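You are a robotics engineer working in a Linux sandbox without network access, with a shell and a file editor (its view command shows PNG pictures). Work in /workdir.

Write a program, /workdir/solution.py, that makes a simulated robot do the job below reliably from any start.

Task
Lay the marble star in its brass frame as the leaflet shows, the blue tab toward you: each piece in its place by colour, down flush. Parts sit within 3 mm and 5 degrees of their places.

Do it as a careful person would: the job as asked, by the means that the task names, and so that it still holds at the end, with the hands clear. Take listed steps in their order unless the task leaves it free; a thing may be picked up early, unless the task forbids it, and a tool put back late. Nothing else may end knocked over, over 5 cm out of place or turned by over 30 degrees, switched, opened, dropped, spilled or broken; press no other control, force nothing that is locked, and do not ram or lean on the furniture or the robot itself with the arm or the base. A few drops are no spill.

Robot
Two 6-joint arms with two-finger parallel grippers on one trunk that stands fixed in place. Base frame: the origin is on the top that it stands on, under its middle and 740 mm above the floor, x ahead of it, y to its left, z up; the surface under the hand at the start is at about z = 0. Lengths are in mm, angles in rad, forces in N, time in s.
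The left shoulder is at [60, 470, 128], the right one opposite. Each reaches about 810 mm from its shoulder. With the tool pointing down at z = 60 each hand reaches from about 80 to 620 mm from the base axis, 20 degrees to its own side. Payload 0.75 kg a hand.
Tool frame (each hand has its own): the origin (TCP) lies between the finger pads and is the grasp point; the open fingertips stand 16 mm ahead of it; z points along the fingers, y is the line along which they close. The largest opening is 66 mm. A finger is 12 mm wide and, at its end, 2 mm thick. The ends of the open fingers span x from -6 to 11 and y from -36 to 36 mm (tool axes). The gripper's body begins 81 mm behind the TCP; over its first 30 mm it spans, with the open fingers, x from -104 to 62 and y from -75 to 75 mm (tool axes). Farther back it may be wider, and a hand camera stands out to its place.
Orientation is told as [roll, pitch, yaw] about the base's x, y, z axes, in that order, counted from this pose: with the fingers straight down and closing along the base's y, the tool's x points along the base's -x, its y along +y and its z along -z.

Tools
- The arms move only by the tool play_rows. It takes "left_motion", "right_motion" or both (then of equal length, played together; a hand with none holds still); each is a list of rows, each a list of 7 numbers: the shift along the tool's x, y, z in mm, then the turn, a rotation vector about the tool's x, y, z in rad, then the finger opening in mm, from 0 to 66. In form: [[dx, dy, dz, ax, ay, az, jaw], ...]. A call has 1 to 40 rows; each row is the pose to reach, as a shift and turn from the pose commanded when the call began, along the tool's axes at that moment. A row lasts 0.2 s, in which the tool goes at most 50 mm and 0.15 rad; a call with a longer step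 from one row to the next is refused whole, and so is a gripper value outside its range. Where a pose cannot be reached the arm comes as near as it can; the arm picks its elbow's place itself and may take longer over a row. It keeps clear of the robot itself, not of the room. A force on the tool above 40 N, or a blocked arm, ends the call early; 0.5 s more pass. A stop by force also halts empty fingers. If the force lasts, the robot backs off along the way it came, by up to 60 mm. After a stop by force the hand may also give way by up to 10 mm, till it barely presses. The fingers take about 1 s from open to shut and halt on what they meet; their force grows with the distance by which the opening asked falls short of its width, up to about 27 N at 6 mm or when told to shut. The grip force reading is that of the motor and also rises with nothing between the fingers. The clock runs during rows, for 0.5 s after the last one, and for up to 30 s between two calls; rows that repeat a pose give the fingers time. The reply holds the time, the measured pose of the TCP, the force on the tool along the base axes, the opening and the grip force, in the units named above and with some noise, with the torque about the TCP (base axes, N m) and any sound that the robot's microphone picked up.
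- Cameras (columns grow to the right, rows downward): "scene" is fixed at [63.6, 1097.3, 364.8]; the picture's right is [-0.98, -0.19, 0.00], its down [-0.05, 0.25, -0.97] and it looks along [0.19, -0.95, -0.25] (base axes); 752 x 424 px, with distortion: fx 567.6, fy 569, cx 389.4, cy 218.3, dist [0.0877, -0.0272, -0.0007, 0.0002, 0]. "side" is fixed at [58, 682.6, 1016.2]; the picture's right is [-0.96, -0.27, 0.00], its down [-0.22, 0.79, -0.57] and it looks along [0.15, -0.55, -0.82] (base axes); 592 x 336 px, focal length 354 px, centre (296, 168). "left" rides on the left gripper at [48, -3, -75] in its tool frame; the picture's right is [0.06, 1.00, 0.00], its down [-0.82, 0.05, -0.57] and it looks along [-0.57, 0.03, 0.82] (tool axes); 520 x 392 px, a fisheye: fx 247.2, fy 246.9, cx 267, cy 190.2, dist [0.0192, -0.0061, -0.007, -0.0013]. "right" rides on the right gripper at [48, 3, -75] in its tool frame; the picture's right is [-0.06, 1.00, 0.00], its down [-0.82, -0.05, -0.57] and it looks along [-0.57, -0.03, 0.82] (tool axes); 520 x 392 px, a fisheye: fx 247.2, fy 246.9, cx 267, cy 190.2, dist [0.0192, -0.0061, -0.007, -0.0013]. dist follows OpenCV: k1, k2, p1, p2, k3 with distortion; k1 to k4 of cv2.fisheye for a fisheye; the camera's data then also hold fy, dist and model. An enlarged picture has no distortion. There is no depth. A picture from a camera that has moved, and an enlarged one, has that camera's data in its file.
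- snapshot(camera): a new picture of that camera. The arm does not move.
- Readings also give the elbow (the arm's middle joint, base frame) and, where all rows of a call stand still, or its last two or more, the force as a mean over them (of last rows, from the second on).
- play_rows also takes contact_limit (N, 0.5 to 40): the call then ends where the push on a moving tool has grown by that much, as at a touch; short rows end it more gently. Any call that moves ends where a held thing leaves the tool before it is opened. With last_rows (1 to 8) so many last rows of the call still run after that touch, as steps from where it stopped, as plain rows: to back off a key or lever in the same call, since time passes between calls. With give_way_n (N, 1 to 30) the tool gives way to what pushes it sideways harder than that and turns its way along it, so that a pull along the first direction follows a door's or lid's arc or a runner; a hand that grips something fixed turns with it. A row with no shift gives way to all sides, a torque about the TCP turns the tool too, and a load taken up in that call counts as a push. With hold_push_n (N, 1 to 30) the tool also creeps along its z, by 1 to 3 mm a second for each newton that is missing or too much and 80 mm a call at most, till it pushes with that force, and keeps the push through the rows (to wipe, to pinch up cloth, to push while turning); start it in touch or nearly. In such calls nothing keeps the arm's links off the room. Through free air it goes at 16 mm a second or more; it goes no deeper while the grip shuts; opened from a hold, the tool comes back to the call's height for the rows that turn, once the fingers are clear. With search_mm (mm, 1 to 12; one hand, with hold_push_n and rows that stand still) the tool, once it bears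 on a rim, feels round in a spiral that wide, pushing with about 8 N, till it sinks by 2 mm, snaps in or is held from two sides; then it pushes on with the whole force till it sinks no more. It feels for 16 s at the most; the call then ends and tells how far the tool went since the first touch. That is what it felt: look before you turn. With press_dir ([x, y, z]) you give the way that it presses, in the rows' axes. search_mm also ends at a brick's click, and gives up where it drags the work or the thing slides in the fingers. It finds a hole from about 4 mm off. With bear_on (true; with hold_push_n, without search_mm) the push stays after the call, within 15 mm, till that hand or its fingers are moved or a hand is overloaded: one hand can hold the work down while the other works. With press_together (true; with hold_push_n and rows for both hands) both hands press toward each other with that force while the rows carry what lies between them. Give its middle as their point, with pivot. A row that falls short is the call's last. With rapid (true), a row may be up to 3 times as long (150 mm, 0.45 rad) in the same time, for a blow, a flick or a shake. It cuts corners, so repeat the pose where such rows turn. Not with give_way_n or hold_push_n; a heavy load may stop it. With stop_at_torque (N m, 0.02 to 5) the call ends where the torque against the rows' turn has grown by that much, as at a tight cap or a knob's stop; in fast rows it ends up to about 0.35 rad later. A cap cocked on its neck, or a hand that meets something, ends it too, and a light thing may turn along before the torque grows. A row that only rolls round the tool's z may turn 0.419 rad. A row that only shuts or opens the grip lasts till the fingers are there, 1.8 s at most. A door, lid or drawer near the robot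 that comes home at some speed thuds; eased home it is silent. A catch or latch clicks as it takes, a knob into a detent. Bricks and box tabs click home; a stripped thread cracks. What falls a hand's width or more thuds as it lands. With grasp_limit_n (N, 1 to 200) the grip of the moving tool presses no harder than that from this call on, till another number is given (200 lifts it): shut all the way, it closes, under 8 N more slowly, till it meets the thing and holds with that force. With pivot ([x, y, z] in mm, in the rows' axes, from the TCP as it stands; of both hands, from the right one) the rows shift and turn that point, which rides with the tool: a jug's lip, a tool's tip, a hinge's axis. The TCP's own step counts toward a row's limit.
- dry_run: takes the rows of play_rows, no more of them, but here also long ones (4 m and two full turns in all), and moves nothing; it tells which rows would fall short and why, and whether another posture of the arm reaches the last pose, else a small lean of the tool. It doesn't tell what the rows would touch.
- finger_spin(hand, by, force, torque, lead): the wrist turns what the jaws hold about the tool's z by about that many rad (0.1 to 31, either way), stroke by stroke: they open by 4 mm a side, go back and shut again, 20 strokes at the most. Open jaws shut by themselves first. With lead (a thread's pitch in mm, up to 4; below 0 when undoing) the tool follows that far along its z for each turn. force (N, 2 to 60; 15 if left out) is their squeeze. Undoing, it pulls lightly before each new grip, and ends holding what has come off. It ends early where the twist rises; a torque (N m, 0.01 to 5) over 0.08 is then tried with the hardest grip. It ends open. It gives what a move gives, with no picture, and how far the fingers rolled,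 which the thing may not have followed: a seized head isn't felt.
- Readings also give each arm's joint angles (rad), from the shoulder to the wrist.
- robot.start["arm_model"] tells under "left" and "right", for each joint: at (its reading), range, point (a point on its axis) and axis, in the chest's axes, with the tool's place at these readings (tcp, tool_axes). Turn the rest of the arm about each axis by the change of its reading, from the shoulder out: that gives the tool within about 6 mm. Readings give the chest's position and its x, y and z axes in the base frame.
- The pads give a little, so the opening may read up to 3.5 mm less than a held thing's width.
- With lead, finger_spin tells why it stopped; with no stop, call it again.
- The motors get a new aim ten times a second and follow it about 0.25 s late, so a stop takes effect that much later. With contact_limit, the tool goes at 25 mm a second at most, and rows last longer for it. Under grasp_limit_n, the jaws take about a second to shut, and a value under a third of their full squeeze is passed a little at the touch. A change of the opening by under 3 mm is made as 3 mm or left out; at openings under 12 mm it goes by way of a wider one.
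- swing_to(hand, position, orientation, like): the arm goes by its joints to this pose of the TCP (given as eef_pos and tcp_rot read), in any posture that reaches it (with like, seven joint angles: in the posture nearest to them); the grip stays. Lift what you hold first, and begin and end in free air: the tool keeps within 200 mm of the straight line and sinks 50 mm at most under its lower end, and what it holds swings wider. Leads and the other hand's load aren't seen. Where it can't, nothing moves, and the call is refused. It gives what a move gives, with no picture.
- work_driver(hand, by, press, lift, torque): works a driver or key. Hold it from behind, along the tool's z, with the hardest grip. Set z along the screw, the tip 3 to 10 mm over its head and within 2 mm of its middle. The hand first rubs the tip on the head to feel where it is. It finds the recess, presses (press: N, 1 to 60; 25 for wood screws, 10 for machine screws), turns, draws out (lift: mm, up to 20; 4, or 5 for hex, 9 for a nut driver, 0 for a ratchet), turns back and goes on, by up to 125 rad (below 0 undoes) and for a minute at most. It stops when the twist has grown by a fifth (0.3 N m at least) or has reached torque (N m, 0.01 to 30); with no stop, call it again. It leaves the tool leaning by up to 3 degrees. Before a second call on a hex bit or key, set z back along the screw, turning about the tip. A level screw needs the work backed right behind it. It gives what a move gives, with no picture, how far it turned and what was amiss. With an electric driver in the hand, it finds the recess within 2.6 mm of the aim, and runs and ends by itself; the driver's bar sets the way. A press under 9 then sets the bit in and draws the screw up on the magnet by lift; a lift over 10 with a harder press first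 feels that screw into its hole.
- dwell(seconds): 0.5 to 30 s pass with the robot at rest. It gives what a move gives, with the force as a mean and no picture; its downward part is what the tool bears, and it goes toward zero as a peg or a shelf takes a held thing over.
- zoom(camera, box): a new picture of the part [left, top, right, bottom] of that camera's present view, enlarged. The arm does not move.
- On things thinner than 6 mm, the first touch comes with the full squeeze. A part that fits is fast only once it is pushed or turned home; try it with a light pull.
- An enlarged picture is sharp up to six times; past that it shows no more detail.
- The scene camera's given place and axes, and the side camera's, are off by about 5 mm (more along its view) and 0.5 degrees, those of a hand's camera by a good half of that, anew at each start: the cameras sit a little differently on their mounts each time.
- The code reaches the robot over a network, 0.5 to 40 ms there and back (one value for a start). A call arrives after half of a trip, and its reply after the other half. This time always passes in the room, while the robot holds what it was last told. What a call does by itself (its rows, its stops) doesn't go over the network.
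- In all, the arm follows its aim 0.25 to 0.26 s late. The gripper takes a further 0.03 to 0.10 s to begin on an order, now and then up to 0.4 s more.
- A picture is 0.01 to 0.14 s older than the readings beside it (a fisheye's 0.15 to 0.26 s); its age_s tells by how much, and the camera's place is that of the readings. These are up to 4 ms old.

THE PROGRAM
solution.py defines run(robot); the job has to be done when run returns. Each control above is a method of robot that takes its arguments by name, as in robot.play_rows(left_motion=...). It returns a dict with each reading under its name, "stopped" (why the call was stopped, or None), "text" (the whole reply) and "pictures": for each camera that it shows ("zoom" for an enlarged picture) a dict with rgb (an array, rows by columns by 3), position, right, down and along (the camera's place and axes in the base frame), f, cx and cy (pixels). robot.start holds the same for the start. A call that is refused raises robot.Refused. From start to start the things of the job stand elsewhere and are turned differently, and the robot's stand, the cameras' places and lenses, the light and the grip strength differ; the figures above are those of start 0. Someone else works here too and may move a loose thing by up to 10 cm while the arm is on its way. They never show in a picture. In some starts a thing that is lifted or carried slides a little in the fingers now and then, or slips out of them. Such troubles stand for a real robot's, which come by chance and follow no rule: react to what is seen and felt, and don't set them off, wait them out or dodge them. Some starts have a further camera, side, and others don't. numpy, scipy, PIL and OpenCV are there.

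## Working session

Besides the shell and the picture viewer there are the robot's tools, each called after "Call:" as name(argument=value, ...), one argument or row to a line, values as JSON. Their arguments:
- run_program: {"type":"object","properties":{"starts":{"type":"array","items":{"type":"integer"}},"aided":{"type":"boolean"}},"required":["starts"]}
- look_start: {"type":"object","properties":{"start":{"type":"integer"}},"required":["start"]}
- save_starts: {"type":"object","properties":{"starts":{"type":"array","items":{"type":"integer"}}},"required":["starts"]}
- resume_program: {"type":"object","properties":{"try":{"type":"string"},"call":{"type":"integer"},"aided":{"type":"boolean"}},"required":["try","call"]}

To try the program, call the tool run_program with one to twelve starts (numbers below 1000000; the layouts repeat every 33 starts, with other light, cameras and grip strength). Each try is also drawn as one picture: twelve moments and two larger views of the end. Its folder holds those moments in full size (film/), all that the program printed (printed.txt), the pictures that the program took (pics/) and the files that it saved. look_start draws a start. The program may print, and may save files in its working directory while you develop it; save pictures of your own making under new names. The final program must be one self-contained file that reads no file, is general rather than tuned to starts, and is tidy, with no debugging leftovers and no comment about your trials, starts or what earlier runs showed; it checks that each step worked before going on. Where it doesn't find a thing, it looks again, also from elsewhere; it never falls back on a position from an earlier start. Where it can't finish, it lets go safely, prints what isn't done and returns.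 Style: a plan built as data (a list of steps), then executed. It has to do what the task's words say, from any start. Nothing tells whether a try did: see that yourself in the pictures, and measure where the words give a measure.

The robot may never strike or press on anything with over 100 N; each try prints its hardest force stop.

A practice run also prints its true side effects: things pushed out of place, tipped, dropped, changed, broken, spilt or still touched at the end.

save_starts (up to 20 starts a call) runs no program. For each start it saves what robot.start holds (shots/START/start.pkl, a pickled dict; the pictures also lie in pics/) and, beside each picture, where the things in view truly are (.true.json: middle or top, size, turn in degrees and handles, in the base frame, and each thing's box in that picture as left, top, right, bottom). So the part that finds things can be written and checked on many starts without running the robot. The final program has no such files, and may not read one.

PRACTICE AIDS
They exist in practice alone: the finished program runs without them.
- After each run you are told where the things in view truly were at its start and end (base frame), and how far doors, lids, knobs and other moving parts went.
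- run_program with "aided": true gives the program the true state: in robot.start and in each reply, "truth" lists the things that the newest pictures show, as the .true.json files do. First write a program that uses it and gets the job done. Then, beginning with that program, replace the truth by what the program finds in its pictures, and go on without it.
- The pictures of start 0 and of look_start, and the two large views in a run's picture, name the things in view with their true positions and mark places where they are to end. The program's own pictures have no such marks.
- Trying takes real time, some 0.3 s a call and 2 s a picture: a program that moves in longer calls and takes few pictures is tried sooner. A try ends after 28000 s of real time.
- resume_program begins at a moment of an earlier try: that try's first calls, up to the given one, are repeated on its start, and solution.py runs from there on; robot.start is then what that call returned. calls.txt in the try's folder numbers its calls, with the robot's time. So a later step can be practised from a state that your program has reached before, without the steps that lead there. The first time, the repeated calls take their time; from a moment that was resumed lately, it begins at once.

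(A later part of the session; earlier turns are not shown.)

```bash
cd /workdir && cat src/4_*.py
```

```text
# ---------------------------------------------------------------- the arms

JOINTS = [0, 1, 3, 4, 5, 6]             # the readings hold a seventh joint that does not move
FRICTION = np.array([4.0, 15.0, 8.0, 6.0, 7.0, 5.0]) * 1e-3     # half the dead band of each joint
SAG = np.array([0.0, 2.2, 2.0, 2.0, 2.0, 0.0]) * 1e-3           # rad per N m of gravity
MAX_REACH = 597.0                       # shoulder to wrist, with the elbow still a little bent


class Chain:
    """An arm's kinematics, from the robot's own model of it."""

    def __init__(self, start, hand):
        model, chest = start["arm_model"][hand], np.array(start["chest position"])
        self.home = np.array(model["at"])[JOINTS]
        self.limits = np.array(model["range"])[JOINTS]
        self.pivots = np.array(model["point"])[JOINTS] + chest
        self.axes = unit(np.array(model["axis"])[JOINTS])
        self.tool = pose(Rotation.from_matrix(np.array(model["tool_axes"]).T).as_matrix(), model["tcp"] + chest)
        self.shoulder = self.pivots[1]
        self.wrist = apply(inverse(self.tool), self.pivots[4])

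    def links(self, q):
        """The tool's pose, and each joint's axis and pivot."""
        T, axes, pivots = np.eye(4), np.empty((6, 3)), np.empty((6, 3))
        for j, R in enumerate(turn(self.axes * (q - self.home)[:, None])):
            axes[j], pivots[j] = T[:3, :3] @ self.axes[j], apply(T, self.pivots[j])
            T = T @ pose(R, self.pivots[j] - R @ self.pivots[j])
        return T @ self.tool, axes, pivots

    def forward(self, q):
        return self.links(q)[0]

    def linearised(self, q, goal):
        """The tool's Jacobian and its way to the goal."""
        T, axes, pivots = self.links(q)
        way = np.r_[goal[:3, 3] - T[:3, 3], unscrew(goal @ inverse(T))[3:]]
        return np.r_[np.cross(axes, T[:3, 3] - pivots).T, axes.T], way

    def solve(self, goal, q):
        for _ in range(40):
            change = np.linalg.lstsq(*self.linearised(q, goal), rcond=None)[0]
            q = q + change * min(1.0, 0.25 / (abs(change).max() + 1e-12))
            if abs(change).max() < 1e-5:
                return q
        return None

    def posture(self, goal):
        """Elbow-up joint angles for a tool that points downward, or None if it is out of reach."""
        out = apply(goal, self.wrist) - self.shoulder
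        if not 135 < np.linalg.norm(out) < MAX_REACH + 4:
            return None
        bearing = np.arctan2(out[1], out[0])
        bend = 2 * np.arccos(np.linalg.norm(out) / 606)
        lift = np.pi / 2 - np.arctan2(out[2], np.hypot(*out[:2])) - bend / 2 - 0.197
        roll = wrap(yaw_of(goal @ pose(DOWN)) - bearing)
        return self.solve(goal, np.array([bearing * self.axes[0, 2], lift, bend + 0.197, 0,
                                          np.pi - lift - bend - 0.197, roll * np.sign(self.axes[5, 2])]))

    def allows(self, q, margin=0.06):
        return q is not None and bool(np.all((q > self.limits[:, 0] + margin) & (q < self.limits[:, 1] - margin)))

    def gravity(self, q, load=0.0):
        """The torque of gravity about each joint in N m, with a load in kg."""
        T, axes, pivots = self.links(q)
        torque = np.zeros(6)
        for mass, centre, carriers in ((0.8, (pivots[1] + pivots[2]) / 2, 2), (0.9, pivots[3], 4),
                                       (0.9, apply(T, [0, 0, -120]), 6), (load, T[:3, 3], 6)):
            torque[:carriers] -= 9.81e-3 * mass * np.cross(axes, centre - pivots)[:carriers, 2]
        return torque


class Mishap(Exception):
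    """Something did not go as meant; the step can be tried again."""


class Arm:
    """One arm. Its poses are those of the real tool: the readings, corrected by the calibration."""

    def __init__(self, robot, hand):
        self.robot, self.hand = robot, hand
        self.side = 1 if hand == "left" else -1
        self.chain = Chain(robot.start, hand)
        self.reply = robot.start
        self.stand, self.offsets = np.eye(4), np.zeros(6)
        self.drift = np.zeros(6)
        self.gains = np.ones(3)
        self.load = 0.0
        self.jaw = OPEN
        self.mount = self.finger_mount = inverse(self.read_pose()) @ picture_pose(robot.start["pictures"][hand])
        self.command = None
        self.q = self.read_joints()

    def read(self, name):
        return np.array(self.reply[f"{self.hand}_{name}"])

    def read_pose(self):
        return pose(Rotation.from_euler("xyz", self.read("tcp_rot")).as_matrix() @ DOWN, self.read("eef_pos"))

    def read_joints(self):
        """The joint angles that best agree with both their coarse readings and the tool's finer one."""
        q = self.read("joint angles")[JOINTS]
        J, way = self.chain.linearised(q, self.read_pose())
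        weight = np.array([10, 10, 10, 1500, 1500, 1500])
        return q + np.linalg.lstsq(np.r_[J * weight[:, None], 1500 * np.eye(6)], np.r_[way * weight, np.zeros(6)],
                                   rcond=None)[0]

    @property
    def gap(self):
        return float(self.read("finger_gap"))

    @property
    def tool(self):
        return self.tool_at(self.q)

    def tool_at(self, q):
        return self.stand @ self.chain.forward(q + self.offsets)

    def joints_for(self, tool):
        q = self.chain.posture(inverse(self.stand) @ tool)
        return None if q is None else q - self.offsets

    def reach_for(self, tool):
        return np.linalg.norm(apply(inverse(self.stand) @ tool, self.chain.wrist) - self.chain.shoulder)

    def reaches(self, tool):
        return self.reach_for(tool) < MAX_REACH and self.chain.allows(self.joints_for(tool))

    def within_reach(self, tool):
        """The pose, drawn toward the shoulder as far as need be."""
        inward = flat(*(4 * unit((self.chain.shoulder - tool[:3, 3]) * [1, 1, 0])))
        for _ in range(150):
            if self.reach_for(tool) < MAX_REACH - 2:
                break
            tool = inward @ tool
        return tool

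    def aim_for(self, q, push=0.0):
        """The command that brings the joints to q and bears down with the push, apart from friction."""
        return q - SAG * self.chain.gravity(q, self.load - push / 9.81) - self.drift

    def shoot(self):
        return Shot(self, self.robot.snapshot(camera=self.hand)["pictures"][self.hand], self.q, self.gap)

    def look(self):
        return self.shoot().view()

    def learn_camera(self, shots):
        """Find how the camera sits on the hand from the fingers in its pictures, and balance its colours."""
        errors = []
        for shot in shots:
            tool = self.tool_at(shot.q)
            fingers = fit_fingers(View(shot.picture, tool @ self.mount, self.gains), tool, shot.gap).pose
            errors.append(unscrew(inverse(fingers @ self.mount) @ tool @ self.mount))
        self.mount = self.finger_mount = self.mount @ screw(np.median(errors, 0))
        self.gains = white_balance([shot.view() for shot in shots])

    def note(self, reply):
        self.reply = reply
        self.q = self.read_joints()

    def take_command(self, lift=0.0):
        """Give the arm a known command, near where it stands."""
        aim = self.chain.forward(self.aim_for(self.q))
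        for self.command in (raised(aim, lift), raised(aim, 40), aim):
            angles = Rotation.from_matrix(self.command[:3, :3] @ DOWN).as_euler("xyz")
            with suppress(self.robot.Refused):
                self.note(self.robot.swing_to(hand=self.hand, position=self.command[:3, 3].tolist(),
                                              orientation=angles.tolist(), like=self.read("joint angles").tolist()))
                return

    def play(self, aims, **options):
        """Command the joint angles one after the other, a row each."""
        poses = []
        for q in aims:
            last = poses[-1] if poses else self.command
            way = unscrew(inverse(last) @ self.chain.forward(q))
            parts = int(max(np.linalg.norm(way[:3]) / 48, np.linalg.norm(way[3:]) / 0.145)) + 1
            poses += [last @ screw(way * (k + 1) / parts) for k in range(parts)]
        while poses:
            rows = []
            for T in poses[:40]:
                row = unscrew(inverse(self.command) @ T)
                if np.linalg.norm(row[3:]) > 2.5:
                    break
                rows.append([*row.tolist(), float(self.jaw)])
            self.note(self.robot.play_rows(**{self.hand + "_motion": rows}, **options))
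            self.command, poses = poses[len(rows) - 1], poses[len(rows):]
            if self.reply["stopped"] or "out of reach" in self.reply["text"]:
                reason = self.reply["stopped"] or "the arm cannot get there"
                self.take_command(lift=8)
                raise Mishap(reason)

    def bearing(self, point):
        return np.arctan2(*(point - self.chain.shoulder)[1::-1])

    def line(self, start, goal, stride=30.0):
        """Tool poses along the straight way to the goal, with the wrist rolling evenly inside its range."""
        def split(T):
            axis = np.cross(-UP, T[:3, 2])
            lean = unit(axis) * tilt_of(T)
            return np.r_[T[:3, 3], lean, wrap(yaw_of(turn(-lean) @ T[:3, :3] @ DOWN) - self.bearing(T[:3, 3]))]

        a, b = split(start), split(goal)
        count = max(1, int(np.ceil(np.linalg.norm(b[:3] - a[:3]) / stride)))
        while True:
            way = [pose(turn(x[3:6]) @ turn(UP * (self.bearing(x[:3]) + x[6])) @ DOWN, x[:3])
                   for x in np.linspace(a, b, count + 1)]
            if max(np.linalg.norm(unscrew(inverse(A) @ B)[3:]) for A, B in zip(way, way[1:])) < 0.11:
                return way[1:]
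            count += 1 + count // 4

    def move(self, *tools, stride=30.0, push=0.0):
        """Go through the poses in straight lines, leading each joint by its friction."""
        way = [self.tool]
        for tool in tools:
            way += self.line(way[-1], tool, stride)
        q, lead, aims = self.q, np.zeros(6), []
        for tool in way[1:]:
            last, q = q, self.joints_for(tool)
            if q is None:
                q = last
            lead = np.clip(lead + 2 * (q - last), -0.8 * FRICTION, 0.8 * FRICTION)
            aims.append(self.aim_for(q, push) + lead)
        self.play(aims + aims[-1:])

    def settle(self, tool, rows=24, free=True):
        """Come to rest at a pose close by: a dying tremble of the command cancels the joints' friction."""
        q = self.joints_for(tool)
        start, aim = self.aim_for(self.q), self.aim_for(q)
        k = np.arange(rows)[:, None]
        tremble = FRICTION * (1.35 - 0.95 * k / rows) * (-1.0) ** (k // 2)
        self.play([*(start + (aim - start) * np.minimum(1, (k + 1) / (0.4 * rows)) + tremble), aim, aim])
        if free:
            self.drift += 0.3 * np.clip(self.q - q, -0.006, 0.006)

    def home_in(self, tool):
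        """Settle at the pose, and again if the readings show the tool off it."""
        for tolerance in (1, 1.3, 2.5):
            self.settle(tool, 16)
            if np.linalg.norm((self.tool - tool)[:3, 3] / [3, 3, 1.6]) < tolerance:
                return
        raise Mishap("the hand does not get to its place")

    def grip(self, jaw):
        self.jaw = jaw
        self.play([self.chain.solve(self.command, self.q)] * 2)


def picture_pose(picture):
    axes = np.array([picture["right"], picture["down"], picture["along"]]).T
    return pose(Rotation.from_matrix(axes).as_matrix(), picture["position"])


@dataclass
class Shot:
    """A picture from a hand, with the arm's joint angles and finger gap."""
    arm: Arm
    picture: dict
    q: np.ndarray
    gap: float

    def view(self):
        tool = self.arm.tool_at(self.q)
        view = View(self.picture, tool @ self.arm.mount, self.arm.gains)
        view.hide_fingers(tool, self.gap)
        return view


@dataclass
class Sighting:
    """The frame as a hand's camera saw it."""
    arm: Arm
    q: np.ndarray
    seen: np.ndarray        # the frame's pose in the camera's axes


def calibrate(sightings):
    """Fit each arm's joint offsets, camera mount and stand so that all sightings show one level frame; return it."""
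    arms = list(dict.fromkeys(s.arm for s in sightings))
    first = sightings[0].arm.tool_at(sightings[0].q) @ sightings[0].arm.mount @ sightings[0].seen
    spread = np.repeat([0.015, 0.04, 0.4, 0.004, 3.0, 0.01], 3)

    def unpack(x):
        frame = flat(first[0, 3] + 10 * x[0], first[1, 3] + 10 * x[1], FLUSH_Z, yaw_of(first) + 0.01 * x[2])
        errors = {}
        for arm, v in zip(arms, x[3:].reshape(len(arms), -1) * spread):
            shoulder = flat(*arm.chain.shoulder)
            errors[arm] = v[:6], arm.finger_mount @ screw(v[6:12]), shoulder @ screw(v[12:]) @ inverse(shoulder)
        return frame, errors

    def misfit(x):
        frame, errors = unpack(x)
        misses = [x[3:]]
        for s in sightings:
            offsets, mount, stand = errors[s.arm]
            tool = stand @ s.arm.chain.forward(s.q + offsets)
            misses.append(unscrew(inverse(tool) @ frame @ inverse(mount @ s.seen)) / np.repeat([0.35, 0.002], 3))
        return np.concatenate(misses)

    x = least_squares(misfit, np.zeros(3 + len(spread) * len(arms)), method="lm").x
    x = least_squares(misfit, x, loss="soft_l1", f_scale=2, max_nfev=10).x
    frame, errors = unpack(x)
    for arm in arms:
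        arm.offsets, arm.mount, arm.stand = errors[arm]
    return frame
```

```bash
cd /workdir && cat src/5_*.py
```

```text
# ---------------------------------------------------------------- the table and the ways across it

BITE = 7.0              # how far the fingertips reach down the sides of a piece
SPARE = 14.0            # how much wider than a piece the fingers come down
CARRY = 54.0            # height of a piece's underside on its way
TRAVEL_Z = CARRY + THICK - BITE + TIP_Z
PADS = flat(PAD_X, 0, TIP_Z - BITE / 2)


def tool_pose(x, y, z, yaw=0.0, pitch=0.0):
    return flat(x, y, z, yaw) @ pose(turn([0, pitch, 0]) @ DOWN)


def hand_points(gap):
    """Points round the fingers and, with a margin, round the gripper's body and the wrist, in the tool's axes."""
    y = gap / 2
    boxes = [(-2, 9, y, 16), (-2, 9, y + 2, 16), (-4, 11, y + 4, 8), (-7, 15, y + 11, -5), (-16, 28, y + 38, -26),
             (-38, 42, 88, -55), (-38, 42, 88, -105), (-80, 70, 35, -62), (-130, 70, 35, -78), (-130, 70, 35, -125),
             (-45, 45, 45, -170), (-45, 45, 45, -225)]
    return np.array([[x, side * wide, z] for back, front, wide, z in boxes
                     for x in (back, (back + front) / 2, front) for side in (-1, 1)]
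                    + [[x, 0, z] for back, front, _, z in boxes[7:] for x in (back, front)])


def fingertip(tool):
    """The lowest point of the shut fingers."""
    return min(apply(tool, hand_points(0)[:6]), key=lambda point: point[2])


def grip_on(shape, side, lean):
    """The tool's pose, in a piece's axes, that takes it by a pair of its sides."""
    n = normals(shape.outline)[side]
    return tool_pose(0, 0, 4 * abs(lean) - BITE, np.arctan2(n[1], n[0]) - np.pi / 2, lean) @ flat(-PAD_X, 0, -TIP_Z)


def touch_on(yaw, lean=0.0, cant=0.0):
    """The tool's pose, in a piece's axes, that sets the shut fingertips on its top."""
    return tool_pose(0, 0, 5 * abs(lean), yaw, lean) @ pose(turn([cant, 0, 0])) @ flat(-PAD_X, 0, -TIP_Z)


def opening_for(shape):
    return min(OPEN, shape.width + SPARE)


def overhead(T):
    """A piece's pose, lifted to where it is carried."""
    return raised(T, max(12, CARRY + THICK - T[2, 3]))


class Scene:
    """What stands on the table, as far as it has been seen."""

    def __init__(self, arms):
        self.frame = self.sheet = None
        self.laid, self.loose = {}, []
        self.posts = [(0, 0, 52, 58), (0, 0, 36, 105), (-12, 0, 32, 190), (-45, 0, 40, 330)]    # x, y, radius, top
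        for arm in arms:
            x, y, _ = arm.chain.shoulder
            self.posts += [(x, y, 106, 22), (x, y, 68, 78), (x, y, 88, 115), (x, y, 74, 220), (x - 130, y, 70, 70)]

    def fixture_distance(self, X):
        """At most how far the points are from the robot's stand, the frame and the leaflet."""
        posts = list(self.posts)
        if self.frame is not None:
            posts += [(*self.frame[:2, 3], FRAME_RADIUS, FLUSH_Z), (*apply(self.frame, [-140, 0, 0])[:2], 28, 16)]
        distances = [np.maximum(np.hypot(X[..., 0] - x, X[..., 1] - y) - radius, X[..., 2] - top)
                     for x, y, radius, top in posts]
        if self.sheet is not None:
            u, v, out = np.moveaxis(apply(inverse(self.sheet), X), -1, 0)
            distances.append(np.max([abs(u) - SHEET[2, 0] - 6, v - SHEET[2, 1] - 6, out], 0))
        return np.min(distances, 0)

    def clearance(self, X, but=None):
        """The least distance of the points from everything but one piece."""
        least = min(X[:, 2].min(), self.fixture_distance(X).min())
        for piece in self.loose:
            if piece is not but:
                local = apply(inverse(piece.pose), X)
                beside, above = -depth_in(piece.shape.outline, local), abs(local[:, 2] + THICK / 2) - THICK / 2
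                least = min(least, np.maximum(beside, above).min())
        return least

    def bare(self, X):
        return (self.fixture_distance(X * [1, 1, 0]) > 0) & (abs(X[..., 1]) < 640) & (X[..., 0] > -40)

    def hide_fixtures(self, view):
        ring = np.stack([np.cos(np.arange(12) * np.pi / 6), np.sin(np.arange(12) * np.pi / 6)], 1)
        bodies = [np.concatenate([at_height([x, y] + radius * ring, z) for z in (0, top)])
                  for x, y, radius, top in self.posts if top < 110]
        for body in bodies + [apply(self.sheet, at_height(SHEET, 0))]:
            if apply(inverse(view.camera), body)[:, 2].min() > 20:
                view.hidden |= view.mask(body)

    def pieces_in(self, view):
        self.hide_fixtures(view)
        return find_pieces(view, self.bare)

    def trace(self, view, colour):
        """An image that is 1 where the colour shows but no known piece lies, 0 where in doubt, and else -1."""
        self.hide_fixtures(view)
        rgb = cv2.blur(view.rgb, (3, 3))
        matching, tint = colour_tests(rgb)[colour], np.log((rgb[..., 2] + 1) / (rgb[..., 0] + 1))
        floors, doubt = np.zeros_like(view.hidden), np.zeros_like(view.hidden)
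        for cell in POCKETS:
            if self.laid.get(cell, colour) == colour:
                area = view.mask(apply(self.frame, at_height(cell.polygon, 0)), 2)
                (doubt if cell in self.laid else floors)[area > 0] = 1
        for piece in self.coloured(colour):
            doubt |= view.mask(apply(piece.pose, piece.shape.corners), 4)
        grey = (floors > 0) & (view.hidden == 0) & colour_tests(rgb)["black"]
        if colour == "black" and grey.any():
            matching &= ~grey | (tint > np.median(tint[grey]) + 0.035)
        return cv2.blur(np.where(matching, 1.0 - doubt, -1.0).astype(np.float32) * (1 - view.hidden), (3, 3))

    def ground(self, X):
        """Below which height each point is sunk in the frame, and how high that is which it could rest on."""
        local = apply(inverse(self.frame), X)
        depth = depth_in(FRAME_RADIUS * OCTAGON, local)
        return (depth > 0) * (FLUSH_Z + STRIP_TOP), self.relief(X)

    def relief(self, X):
        local = apply(inverse(self.frame), X)
        height = FLUSH_Z * (depth_in(FRAME_RADIUS * OCTAGON, local) > 0)
        for cell in POCKETS:
            if cell not in self.laid:
                depth = depth_in(cell.polygon, local)
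                height = np.where(depth > -1.5, FLUSH_Z + np.where(depth > STRIP_HALF, -THICK, STRIP_TOP), height)
        for piece in self.loose:
            height = np.where(depth_in(piece.shape.outline, apply(inverse(piece.pose), X)) > 0, THICK, height)
        return height

    def clue(self, view, colour):
        """Where the view shows a patch of the colour that no known piece accounts for, or None."""
        trace, top = self.trace(view, colour), TopView(view, 25)
        shows = sample(trace, view.pixels(top.points)) * top.seen
        score = top.mean(shows, top.stencil([13 * OCTAGON], 0, 14))
        return top.points.reshape(-1, 3)[score.argmax()], score.max()

    def coloured(self, colour):
        return [piece for piece in self.loose if piece.colour == colour]

    def note(self, seen):
        """Keep a sighting of a piece in place of earlier ones at that spot; return its record."""
        there = [piece for piece in self.loose if np.linalg.norm(piece.place - seen.place) < 24]
        record = next((piece for piece in there if piece.colour == seen.colour), seen)
        record.pose = min(turns(seen.pose, seen.shape), key=lambda T: abs(yaw_of(inverse(record.pose) @ T)))
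        self.loose = [piece for piece in self.loose if piece not in there] + [record]
        return record

    def review(self, view, wanted=None):
        """Bring the records up to date: note the pieces that show, and forget those that should but do not."""
        confirmed = [self.note(piece) for piece in self.pieces_in(view)]
        for piece in list(self.loose):
            if piece not in confirmed and (piece is wanted or in_plain_view(view, piece)):
                fit = fit_piece(view, piece.shape, piece.pose, [8, 8, 3, 0.005, 0.005, 0.15], 10)
                if fit.support > 0.7 and stands_out(view, Piece(piece.colour, fit.pose)):
                    piece.pose = fit.pose
                else:
                    self.loose.remove(piece)

    def free_spots(self, near):
        """Places on the table with room for a piece and the fingers round it, the nearest first."""
        grid = at_height(np.mgrid[60:520:15, -400:401:15].reshape(2, -1).T, 0)
        room = self.fixture_distance(grid)
        for piece in self.loose:
            room = np.minimum(room, -depth_in(piece.shape.outline, apply(inverse(piece.pose), grid)))
        cost = np.linalg.norm(grid[:, :2] - near, axis=1) + 4 * np.maximum(0, 62 - room)
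        return [grid[k, :2] for k in np.argsort(cost) if room[k] > 48]


@dataclass
class Route:
    """A way for one arm to bring a piece to a target pose."""
    cost: float
    arm: Arm
    piece: Piece
    grip: np.ndarray
    target: np.ndarray


class Planner:
    def __init__(self, arms, scene):
        self.arms, self.scene = arms, scene
        self.shunned = []           # tool poses at which taking a piece has failed

    def strain(self, arm, piece, grip, but=None, slack=0):
        """How awkward it is to hold a piece at its pose; infinite if it cannot be done."""
        ends = [piece.pose @ grip, overhead(piece.pose) @ grip]
        reach = max(arm.reach_for(T) for T in ends)
        if reach > MAX_REACH - 3 + 2 * slack or any(alike(ends[0], T) for T in self.shunned):
            return np.inf
        points = np.concatenate([apply(T, hand_points(opening_for(piece.shape))) for T in ends])
        over_frame = np.linalg.norm(piece.place[:2] - self.scene.frame[:2, 3]) < FRAME_RADIUS
        room = self.scene.clearance(points[points[:, 2] > FLUSH_Z + 15] if over_frame else points, but)
        if room < 1 - slack:
            return np.inf
        joints = [arm.joints_for(T) for T in ends]
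        if not all(arm.chain.allows(q, 0.12 - 0.03 * slack) for q in joints):
            return np.inf
        return max(0, reach - 570) / 15 + max(0, 9 - room) / 2 + 0.15 * joints[0][5] ** 2

    def route(self, pieces, targets, leans):
        """The easiest route for any of the pieces to any of the targets, or None."""
        best = Route(np.inf, None, None, None, None)
        for lean, arm, side in product(leans, self.arms, range(4)):
            grip, toll = grip_on(pieces[0].shape, side, lean), 4 * abs(lean)
            if toll >= best.cost:
                continue
            start, piece = min(((self.strain(arm, piece, grip, piece), piece) for piece in pieces), key=first)
            if toll + start >= best.cost:
                continue
            end, target = self.easiest(arm, piece, grip, targets)
            if toll + start + end < best.cost:
                best = Route(toll + start + end, arm, piece, grip, target)
        return best if best.arm else None

    def easiest(self, arm, piece, grip, targets):
        return min(((self.strain(arm, Piece(piece.colour, T), grip, piece), T) for T in targets), key=first)

    def relay(self, pieces, targets):
        """A route to a spot on the table from which a piece can be brought to one of the targets."""
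        shape, found = pieces[0].shape, []
        if all(self.strain(arm, piece, grip_on(shape, side, lean), piece) == np.inf
               for arm, piece, side, lean in product(self.arms, pieces, range(4), ALL_LEANS)):
            return None
        for x, y in self.scene.free_spots([130, 0])[:60]:
            for yaw in np.arange(0, shape.period, EIGHTH):
                spot = flat(x, y, THICK, yaw)
                onward = self.route([Piece(pieces[0].colour, spot)], targets, FINE_LEANS)
                route = onward and self.route(pieces, turns(spot, shape), ALL_LEANS)
                if route:
                    found.append((route.cost + onward.cost, route))
            if len(found) >= 8:
                break
        return min(found, key=first)[1] if found else None

    def slide(self, pieces):
        """A route along which the fingertips can draw a piece over the table to where it is easy to take."""
        touches = [touch_on(*angles) for angles in
                   product(np.arange(16) * EIGHTH / 2, (-0.7, -0.5, -0.25, 0, 0.25, 0.5), (-0.3, 0, 0.3))]
        starts = [Route(self.strain(arm, piece, touch, piece) + tilt_of(touch), arm, piece, touch, None)
                  for arm, piece, touch in product(self.arms, pieces, touches)]
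        starts = sorted((route for route in starts if route.cost < np.inf), key=lambda route: route.cost)
        for route, length, heading in product(starts[:6], (45, 75, 110, 150), np.arange(16) * EIGHTH / 2):
            arm, piece = route.arm, route.piece
            path = [Piece(piece.colour, flat(s * np.cos(heading), s * np.sin(heading), 0) @ piece.pose)
                    for s in np.linspace(0, length, 7)]
            rooms = [self.scene.clearance(apply(moved.pose, piece.shape.rim), piece) for moved in path]
            if (min(rooms) > min(5, rooms[0] - 0.5) and path[-1].place[0] < max(450, piece.place[0])
                    and any(self.strain(arm, path[-1], grip_on(piece.shape, side, lean), piece) < 1.2
                            for side, lean in product(range(4), FINE_LEANS))
                    and all(self.strain(arm, moved, route.grip, piece) < route.cost + 2 for moved in path)):
                route.target = path[-1].pose
                return route
        return None

    def resting_place(self, arm, held):
        """Where on the table the arm can put down what it holds."""
        now, grip = arm.tool @ held.pose, inverse(held.pose)
        for x, y in self.scene.free_spots(now[:2, 3]):
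            for swing in (0, 0.7, -0.7, 1.4, -1.4):
                spot = flat(x, y, THICK, yaw_of(now) + swing)
                if self.strain(arm, Piece(held.colour, spot), grip) < 2:
                    return spot
        raise Mishap("there is no room to put the piece down")

    def way(self, arm, goal, held=None):
        """Poses through which the hand, with the piece in it, gets to the goal and touches nothing."""
        points = hand_points(OPEN) if held is None else np.r_[hand_points(held.shape.width),
                                                              apply(held.pose, held.shape.corners)]
        start = arm.tool

        def at_hub(T, radius, z, inward):
            bearing = -0.8 * arm.side if inward else arm.bearing(T[:3, 3])
            p = apply(flat(*arm.chain.shoulder[:2], z, bearing), [radius, 0, 0])
            return flat(*p, bearing - arm.bearing(T[:3, 3])) @ pose(T[:3, :3])

        def room(way):
            poses = [T for a, b in zip([start] + way, way) for T in arm.line(a, b, 20)]
            if not all(140 < arm.reach_for(T) < MAX_REACH + 4 for T in poses):
                return -np.inf
            return self.scene.clearance(np.concatenate([apply(T, points) for T in poses]))

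        low = max(start[2, 3], goal[2, 3])
        ways = [[goal]]
        for z in (low, low + 60, low + 160):
            ways += [[at_hub(T, radius, z, False), goal] for T in (start, goal) for radius in (400, 300)]
            ways += [[at_hub(start, radius, z, inward), at_hub(goal, radius, z, inward), goal]
                     for inward in (False, True) for radius in (330, 260, 400)]
        enough = min(12, 0.7 * min(self.scene.clearance(apply(T, points)) for T in (start, goal)))
        return next((way for way in ways if room(way) > enough), None) or max(ways, key=room)


FINE_LEANS = (0, 0.3, -0.3)
ALL_LEANS = FINE_LEANS + (0.55, -0.55)


def first(entry):
    return entry[0]


def turns(T, shape):
    """The poses in which a piece covers the same place."""
    return [T @ flat(0, 0, 0, yaw) for yaw in np.arange(0, 2 * np.pi - 0.1, shape.period)]
```

```bash
cd /workdir && cat src/6_*.py
```

```text
# ---------------------------------------------------------------- the job

# Poses of the left hand (x, y, z, yaw, pitch); the right hand's are their mirror images.
PARK = (320, 470, 280, 0, 0)
SURVEY = [(520, 440, 290, 0, -0.1), (520, 270, 300, 0, -0.3), (460, 360, 280, 0, 0.15), (390, 380, 280, 0, 0.35),
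          (290, 300, 280, 0, 0.35), (190, 260, 280, 0, 0.35), (170, 130, 260, 0, 0.2), (300, 80, 220, 0, 0.35)]
SECOND_SURVEY = [(260, 60, 200, -1.2, 0), (130, 170, 200, -1.6, 0), (200, 250, 220, -2.4, 0),
                 (320, 230, 200, -1.5, 0), (320, 380, 220, 1.5, 0), (420, 300, 240, -0.8, 0),
                 (520, 440, 240, 0.3, -0.2), (400, 520, 230, 0.8, 0)]
# The same, but from the middle of the frame.
FRAME_LOOKS = [(0, 40, 130, -1.9, 0), (-60, 0, 90, -0.5, 0), (0, 70, 80, 0.9, 0), (30, 90, 100, -1.2, 0),
               (-70, -30, 140, 0.3, 0.15)]
LEAFLET_LOOKS = [(10, 70, 230, -0.3, -0.9), (-30, 110, 250, -0.4, -0.85), (-20, 20, 200, -0.1, -0.7)]

# Heights of a piece's underside above the flush level on its way into the pocket.
HOVER, BRINK, CAUGHT, DEEP = 8.0, -1.5, -6.8, -9.0
LEAST_BITE, MOST_BITE = 3.5, THICK + CAUGHT - 1
TRIES = 10


class Failure(Exception):
    """The job cannot be finished."""


@dataclass
class Step:
    colour: str
    pocket: Cell

    def __str__(self):
        return f"{self.colour} {self.pocket.shape.name} at {np.degrees(self.pocket.bearing):.0f} degrees"


class Job:
    def __init__(self, robot):
        self.arms = [Arm(robot, hand) for hand in ("left", "right")]
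        self.scene = Scene(self.arms)
        self.planner = Planner(self.arms, self.scene)
        self.arm = None             # the arm that is away from its parking place
        self.held = None            # the piece in its hand, with its pose in the tool's axes
        self.grip = None            # the grip by which it was taken

    # -------- moving about

    def station(self, arm, entry, origin=(0, 0)):
        """The pose for an entry of the tables above."""
        x, y, z, yaw, pitch = entry
        return arm.within_reach(tool_pose(origin[0] + x, origin[1] + y * arm.side, z, yaw * arm.side, pitch))

    def rise(self, arm, z):
        if arm.tool[2, 3] < z - 5:
            arm.move(arm.within_reach(raised(arm.tool, z - arm.tool[2, 3])))

    def travel(self, arm, goal):
        if self.arm not in (None, arm):
            self.park()
        self.arm = arm
        self.rise(arm, TRAVEL_Z)
        if self.held is None:
            arm.jaw = OPEN
        arm.move(*self.planner.way(arm, goal, self.held), stride=30 if self.held else 42)

    def park(self):
        if self.arm:
            self.travel(self.arm, self.station(self.arm, PARK))
            self.arm = None

    def shoot(self, arm, entry, origin=(0, 0)):
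        with suppress(Mishap):
            self.travel(arm, self.station(arm, entry, origin))
        return arm.shoot()

    # -------- getting to know the table

    def prepare(self):
        """Calibrate, find the frame, the leaflet and the pieces, and return the plan."""
        for arm in self.arms:
            arm.take_command()
            self.rise(arm, PARK[2])
            self.travel(arm, self.station(arm, PARK))
            self.arm = None
        survey, sightings, leaflet = [], [], None
        for arm in self.arms:
            shots = [self.shoot(arm, entry) for entry in SURVEY]
            arm.learn_camera(shots)
            self.sight_frame(arm, shots, sightings)
            leaflet = leaflet or self.study_leaflet(arm)
            self.measure_frame(arm, sightings)
            survey += shots
        if leaflet is None:
            raise Failure("the leaflet could not be read")
        shot, (order, pattern) = leaflet
        self.locate_leaflet(shot.view())
        seen = [piece for shot in survey for piece in self.scene.pieces_in(shot.view())]
        for piece in sorted(seen, key=lambda piece: piece.merit):
            self.scene.note(piece)
        pockets = sorted(POCKETS, key=lambda cell: -max(
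            np.linalg.norm((self.scene.frame @ cell.pose)[:3, 3] - arm.chain.shoulder) for arm in self.arms))
        return [Step(colour, cell) for colour in order for cell in pockets if pattern[cell] == colour]

    def sight_frame(self, arm, shots, sightings):
        for shot in chain(shots[::-1], (self.shoot(arm, entry) for entry in SECOND_SURVEY)):
            view = shot.view()
            frame = find_frame(view, {})
            if frame is not None:
                sightings.append(Sighting(arm, shot.q, inverse(view.camera) @ frame))
                self.scene.frame = calibrate(sightings)
                return
        raise Failure("the frame was not found")

    def measure_frame(self, arm, sightings):
        """Calibrate the arm by looking at the frame from several sides."""
        for entry in FRAME_LOOKS:
            view = self.shoot(arm, entry, self.scene.frame[:2, 3]).view()
            fit = fit_frame(view, self.scene.frame, {}, (12, 8, 6, 4, 2, 2), (8, 8, 8, 0.04, 0.04, 0.04))
            if fit.support > 0.75 and fit.count > 100:
                sightings.append(Sighting(arm, arm.q, inverse(view.camera) @ fit.pose))
                self.scene.frame = calibrate(sightings)
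        if sum(sighting.arm is arm for sighting in sightings) < 3:
            raise Failure(f"the {arm.hand} arm could not be calibrated")

    def locate_leaflet(self, view):
        sheet = find_leaflet(view, self.scene.frame)
        if sheet is not None:
            self.scene.sheet = sheet
        return sheet is not None

    def study_leaflet(self, arm):
        """A shot of the leaflet with what it says, or None."""
        for entry in LEAFLET_LOOKS:
            shot = self.shoot(arm, entry, self.scene.frame[:2, 3])
            reading = self.locate_leaflet(shot.view()) and read_leaflet(shot.view(), self.scene.sheet)
            if reading:
                return shot, reading
        return None

    def nearest_arm(self, point):
        return min(self.arms, key=lambda arm: np.linalg.norm(point[:2] - arm.chain.shoulder[:2]))

    def look_round(self, arm, point):
        """Views of the table round a point, from above and from two sides."""
        for z, swing in ((190, 0), (150, 1.3), (150, -1.3)):
            looks = [arm.within_reach(tool_pose(*point[:2], z + up, arm.bearing(point) + swing, 0.25) @ flat(back, 0, 0))
                     for back in (-10, 40) for up in (0, 60, 120)]
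            for tool in looks:
                if arm.reaches(tool) and self.scene.clearance(apply(tool, hand_points(OPEN))) > 15:
                    self.travel(arm, tool)
                    yield arm.look()
                    break

    def search(self, colour, count, near=None):
        """Look till so many loose pieces of the colour are known: round a point, then all over the table."""
        close = [] if near is None else self.look_round(self.nearest_arm(near), near)
        wide = (self.shoot(arm, entry).view() for table in (SURVEY, SECOND_SURVEY) for arm in self.arms for entry in table)
        for view in chain(close, wide):
            self.scene.review(view)
            if len(self.scene.coloured(colour)) >= count:
                return
        raise Mishap(f"a {colour} piece cannot be found")

    # -------- handling a piece

    def approach(self, route):
        """Go above the route's piece and make sure that it is still there."""
        arm, piece = route.arm, route.piece
        count = len(self.scene.coloured(piece.colour))
        self.travel(arm, overhead(piece.pose) @ route.grip)
        self.scene.review(arm.look(), piece)
        if piece not in self.scene.loose:
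            if len(self.scene.coloured(piece.colour)) < count:
                self.search(piece.colour, count, piece.place)
            raise Mishap("the piece is no longer where it was")
        if self.planner.strain(arm, piece, route.grip, piece, slack=2) == np.inf:
            raise Mishap("the piece cannot be taken that way")

    def slide(self, route):
        arm, piece, touch = route.arm, route.piece, route.grip
        self.approach(route)
        arm.jaw = 0.0
        arm.move(raised(piece.pose, 10) @ touch, stride=8)
        arm.move(raised(piece.pose, -2) @ touch, raised(route.target, -2) @ touch, stride=5, push=7)
        piece.pose = route.target
        self.rise(arm, TRAVEL_Z)

    def pick(self, route):
        arm, piece, grip = route.arm, route.piece, route.grip
        self.approach(route)
        arm.jaw = opening_for(piece.shape)
        try:
            arm.move(raised(piece.pose, 16) @ grip)
            fit = fit_piece(arm.look(), piece.shape, piece.pose, [3, 3, 2, 0.005, 0.005, 0.05])
            if fit.support < 0.6:
                raise Mishap("the piece does not show between the fingers")
            piece.pose = fit.pose
            arm.home_in(piece.pose @ grip)
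            arm.grip(0)
            if abs(arm.gap - piece.shape.width) > 3:
                raise Mishap("the fingers missed the piece")
        except Mishap:
            self.planner.shunned.append(piece.pose @ grip)
            raise
        self.scene.loose.remove(piece)
        self.held, self.grip, arm.load = Piece(piece.colour, inverse(arm.tool) @ piece.pose), grip, 0.1
        self.rise(arm, TRAVEL_Z)

    def sight_held(self, view):
        """Measure how the piece sits between the fingers and leave it out of the view; tell if it was seen."""
        held, pads = self.held, self.arm.tool @ PADS
        seated = inverse(self.grip @ PADS)
        slide = unscrew(inverse(PADS) @ held.pose @ inverse(seated)) * [1, 0, 1, 0, 1, 0]

        def fit_from(dx, dz, dip):
            axes = pads @ screw(slide + [dx, 0, dz, 0, dip, 0])
            return fit_piece(view, held.shape, axes @ seated, [2, 0.3, 2, 0.008, 0.03, 0.008], 4, axes)

        fit = fit_from(0, 0, 0)
        if fit.support < 0.75:
            fit = max([fit] + [fit_from(*x) for x in product((-5, 0, 5), (0, 4), (-0.15, 0, 0.15))],
                      key=lambda fit: fit.merit)
        if fit.support > 0.5:
            held.pose = inverse(self.arm.tool) @ fit.pose
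            view.hidden |= view.mask(apply(fit.pose, held.shape.corners), 4)
        return fit.support > 0.5

    def bite(self):
        """How far the fingertips reach below the top of the held piece."""
        return -apply(inverse(self.held.pose), hand_points(self.held.shape.width)[:6])[:, 2].min()

    def release(self):
        self.arm.load = 0.0
        self.arm.grip(min(OPEN, self.held.shape.width + 10))
        self.held = None

    def put_down(self, spot):
        arm, held = self.arm, self.held
        self.travel(arm, overhead(spot) @ inverse(held.pose))
        self.sight_held(arm.look())
        arm.move(raised(spot, 1) @ inverse(held.pose), stride=12)
        self.release()
        self.scene.note(Piece(held.colour, spot))
        self.rise(arm, TRAVEL_Z)

    def sight_pockets(self, view, frame):
        """The frame's pose as this view shows it."""
        fit = fit_frame(view, frame, self.scene.laid)
        if fit.support < 0.8:
            wider = fit_frame(view, frame, self.scene.laid, (14, 10, 6, 4, 2, 2), (8, 8, 5, 0.03, 0.03, 0.03))
            fit = max(fit, wider, key=lambda fit: fit.merit)
        if fit.support < 0.6 or fit.count < 40:
            raise Mishap("the frame does not show as it should")
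        return fit.pose

    def insert(self, target):
        """Steer the held piece by eye till the pocket's strips have caught it, and let it sink home."""
        arm, held, frame = self.arm, self.held, self.scene.frame
        target = inverse(frame) @ target
        foot = at_height(held.shape.outline, -THICK)
        if not self.sight_held(arm.look()) or not LEAST_BITE < self.bite() < MOST_BITE:
            raise Mishap("the piece does not sit well in the fingers")
        self.travel(arm, overhead(frame @ target) @ inverse(held.pose))
        height, waited = HOVER, 0
        for _ in range(16):
            arm.settle(raised(frame @ target, THICK + height) @ inverse(held.pose), free=height >= BRINK)
            view = arm.look()
            if not self.sight_held(view):
                raise Mishap("the piece sits askew in the fingers")
            frame = self.sight_pockets(view, frame)
            corners = apply(inverse(frame @ target) @ arm.tool @ held.pose, foot)
            miss, level = -depth_in(held.shape.outline, corners).min(), corners[:, 2].mean()
            caught = corners[:, 2].max() < STRIP_TOP - 1
            if height < BRINK and level < CAUGHT and caught:
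                self.release()
                return frame
            if self.bite() > MOST_BITE:
                raise Mishap("the piece sits too deep in the fingers")
            deep = max(DEEP, 1 - THICK + self.bite())
            if height == HOVER:
                height = BRINK if miss < 3.5 else HOVER
            elif height == BRINK:
                height, waited = (deep, 0) if miss < 0.8 + 0.25 * waited else (BRINK, waited + 1)
            elif height > deep - 4.5 and np.ptp(corners[:, 2]) < 5:
                height += min(deep - level, -0.5)
            else:
                height = BRINK
        raise Mishap("the piece does not go into its pocket")

    def check_seat(self, step, frame):
        """Whether the step's piece lies flush; if it may not, it is pressed home and its height is felt."""
        arm = self.arm
        arm.jaw = OPEN
        arm.move(arm.within_reach(raised(arm.tool, 35)))
        view = arm.look()
        frame = self.sight_pockets(view, frame)
        home = frame @ step.pocket.pose
        fit = fit_piece(view, step.pocket.shape, home, [1, 1, 5, 0.05, 0.05, 0.02])
        seat = inverse(home) @ fit.pose
        if fit.support > 0.7 and seat[2, 3] < 1.8 and tilt_of(seat) < 0.06:
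            return True
        touch = flat(*(home[:3, 3] - fingertip(arm.tool))) @ arm.tool
        arm.grip(0)
        arm.move(raised(touch, 12), raised(touch, -2), stride=6, push=8)
        frame = self.sight_pockets(arm.look(), frame)
        height = apply(inverse(frame), fingertip(arm.tool))[2]
        self.rise(arm, TRAVEL_Z)
        return height < 2

    # -------- a step of the plan

    def free_hand(self):
        """After a mishap: put down what the hand still holds, or find what it has lost."""
        arm, held = self.arm, self.held
        if held is None:
            if arm and arm.jaw == 0:
                arm.grip(OPEN)
            return
        arm.grip(0)
        if arm.gap > held.shape.width - 5:
            self.rise(arm, TRAVEL_Z)
            self.put_down(self.planner.resting_place(arm, held))
        else:
            self.release()
            self.search(held.colour, len(self.scene.coloured(held.colour)) + 1, arm.tool[:3, 3])

    def fetch(self, step):
        """Take up a piece for the step and return its pose to be. One that is awkward to get at is moved first."""
        for _ in range(4):
            if not self.scene.coloured(step.colour):
                self.search(step.colour, 1)
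            pieces = self.scene.coloured(step.colour)
            targets = turns(self.scene.frame @ step.pocket.pose, step.pocket.shape)
            if route := self.planner.route(pieces, targets, FINE_LEANS):
                self.pick(route)
                return route.target
            if route := self.planner.relay(pieces, targets):
                self.pick(route)
                self.put_down(route.target)
            elif route := self.planner.slide(pieces):
                self.slide(route)
            else:
                break
        raise Failure(f"no {step.colour} piece can be brought to its pocket")

    def lay(self, step):
        for _ in range(TRIES):
            try:
                self.free_hand()
                frame = self.insert(self.fetch(step))
                self.scene.laid[step.pocket] = step.colour
                if not self.check_seat(step, frame):
                    print(f"{step}: not flush")
                return
            except Mishap as mishap:
                print(f"{step}: {mishap}")
        raise Failure(f"the {step} could not be laid")


def run(robot):
    job, plan = Job(robot), []
    try:
        plan = job.prepare()
        for step in plan:
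            job.lay(step)
    except (Failure, Mishap, robot.Refused) as trouble:
        print(f"Stopped: {trouble}")
    job.free_hand()
    job.park()
    undone = [str(step) for step in plan if step.pocket not in job.scene.laid]
    print("The star is laid." if plan and not undone else "Not done: " + (", ".join(undone) or "the whole star"))
```

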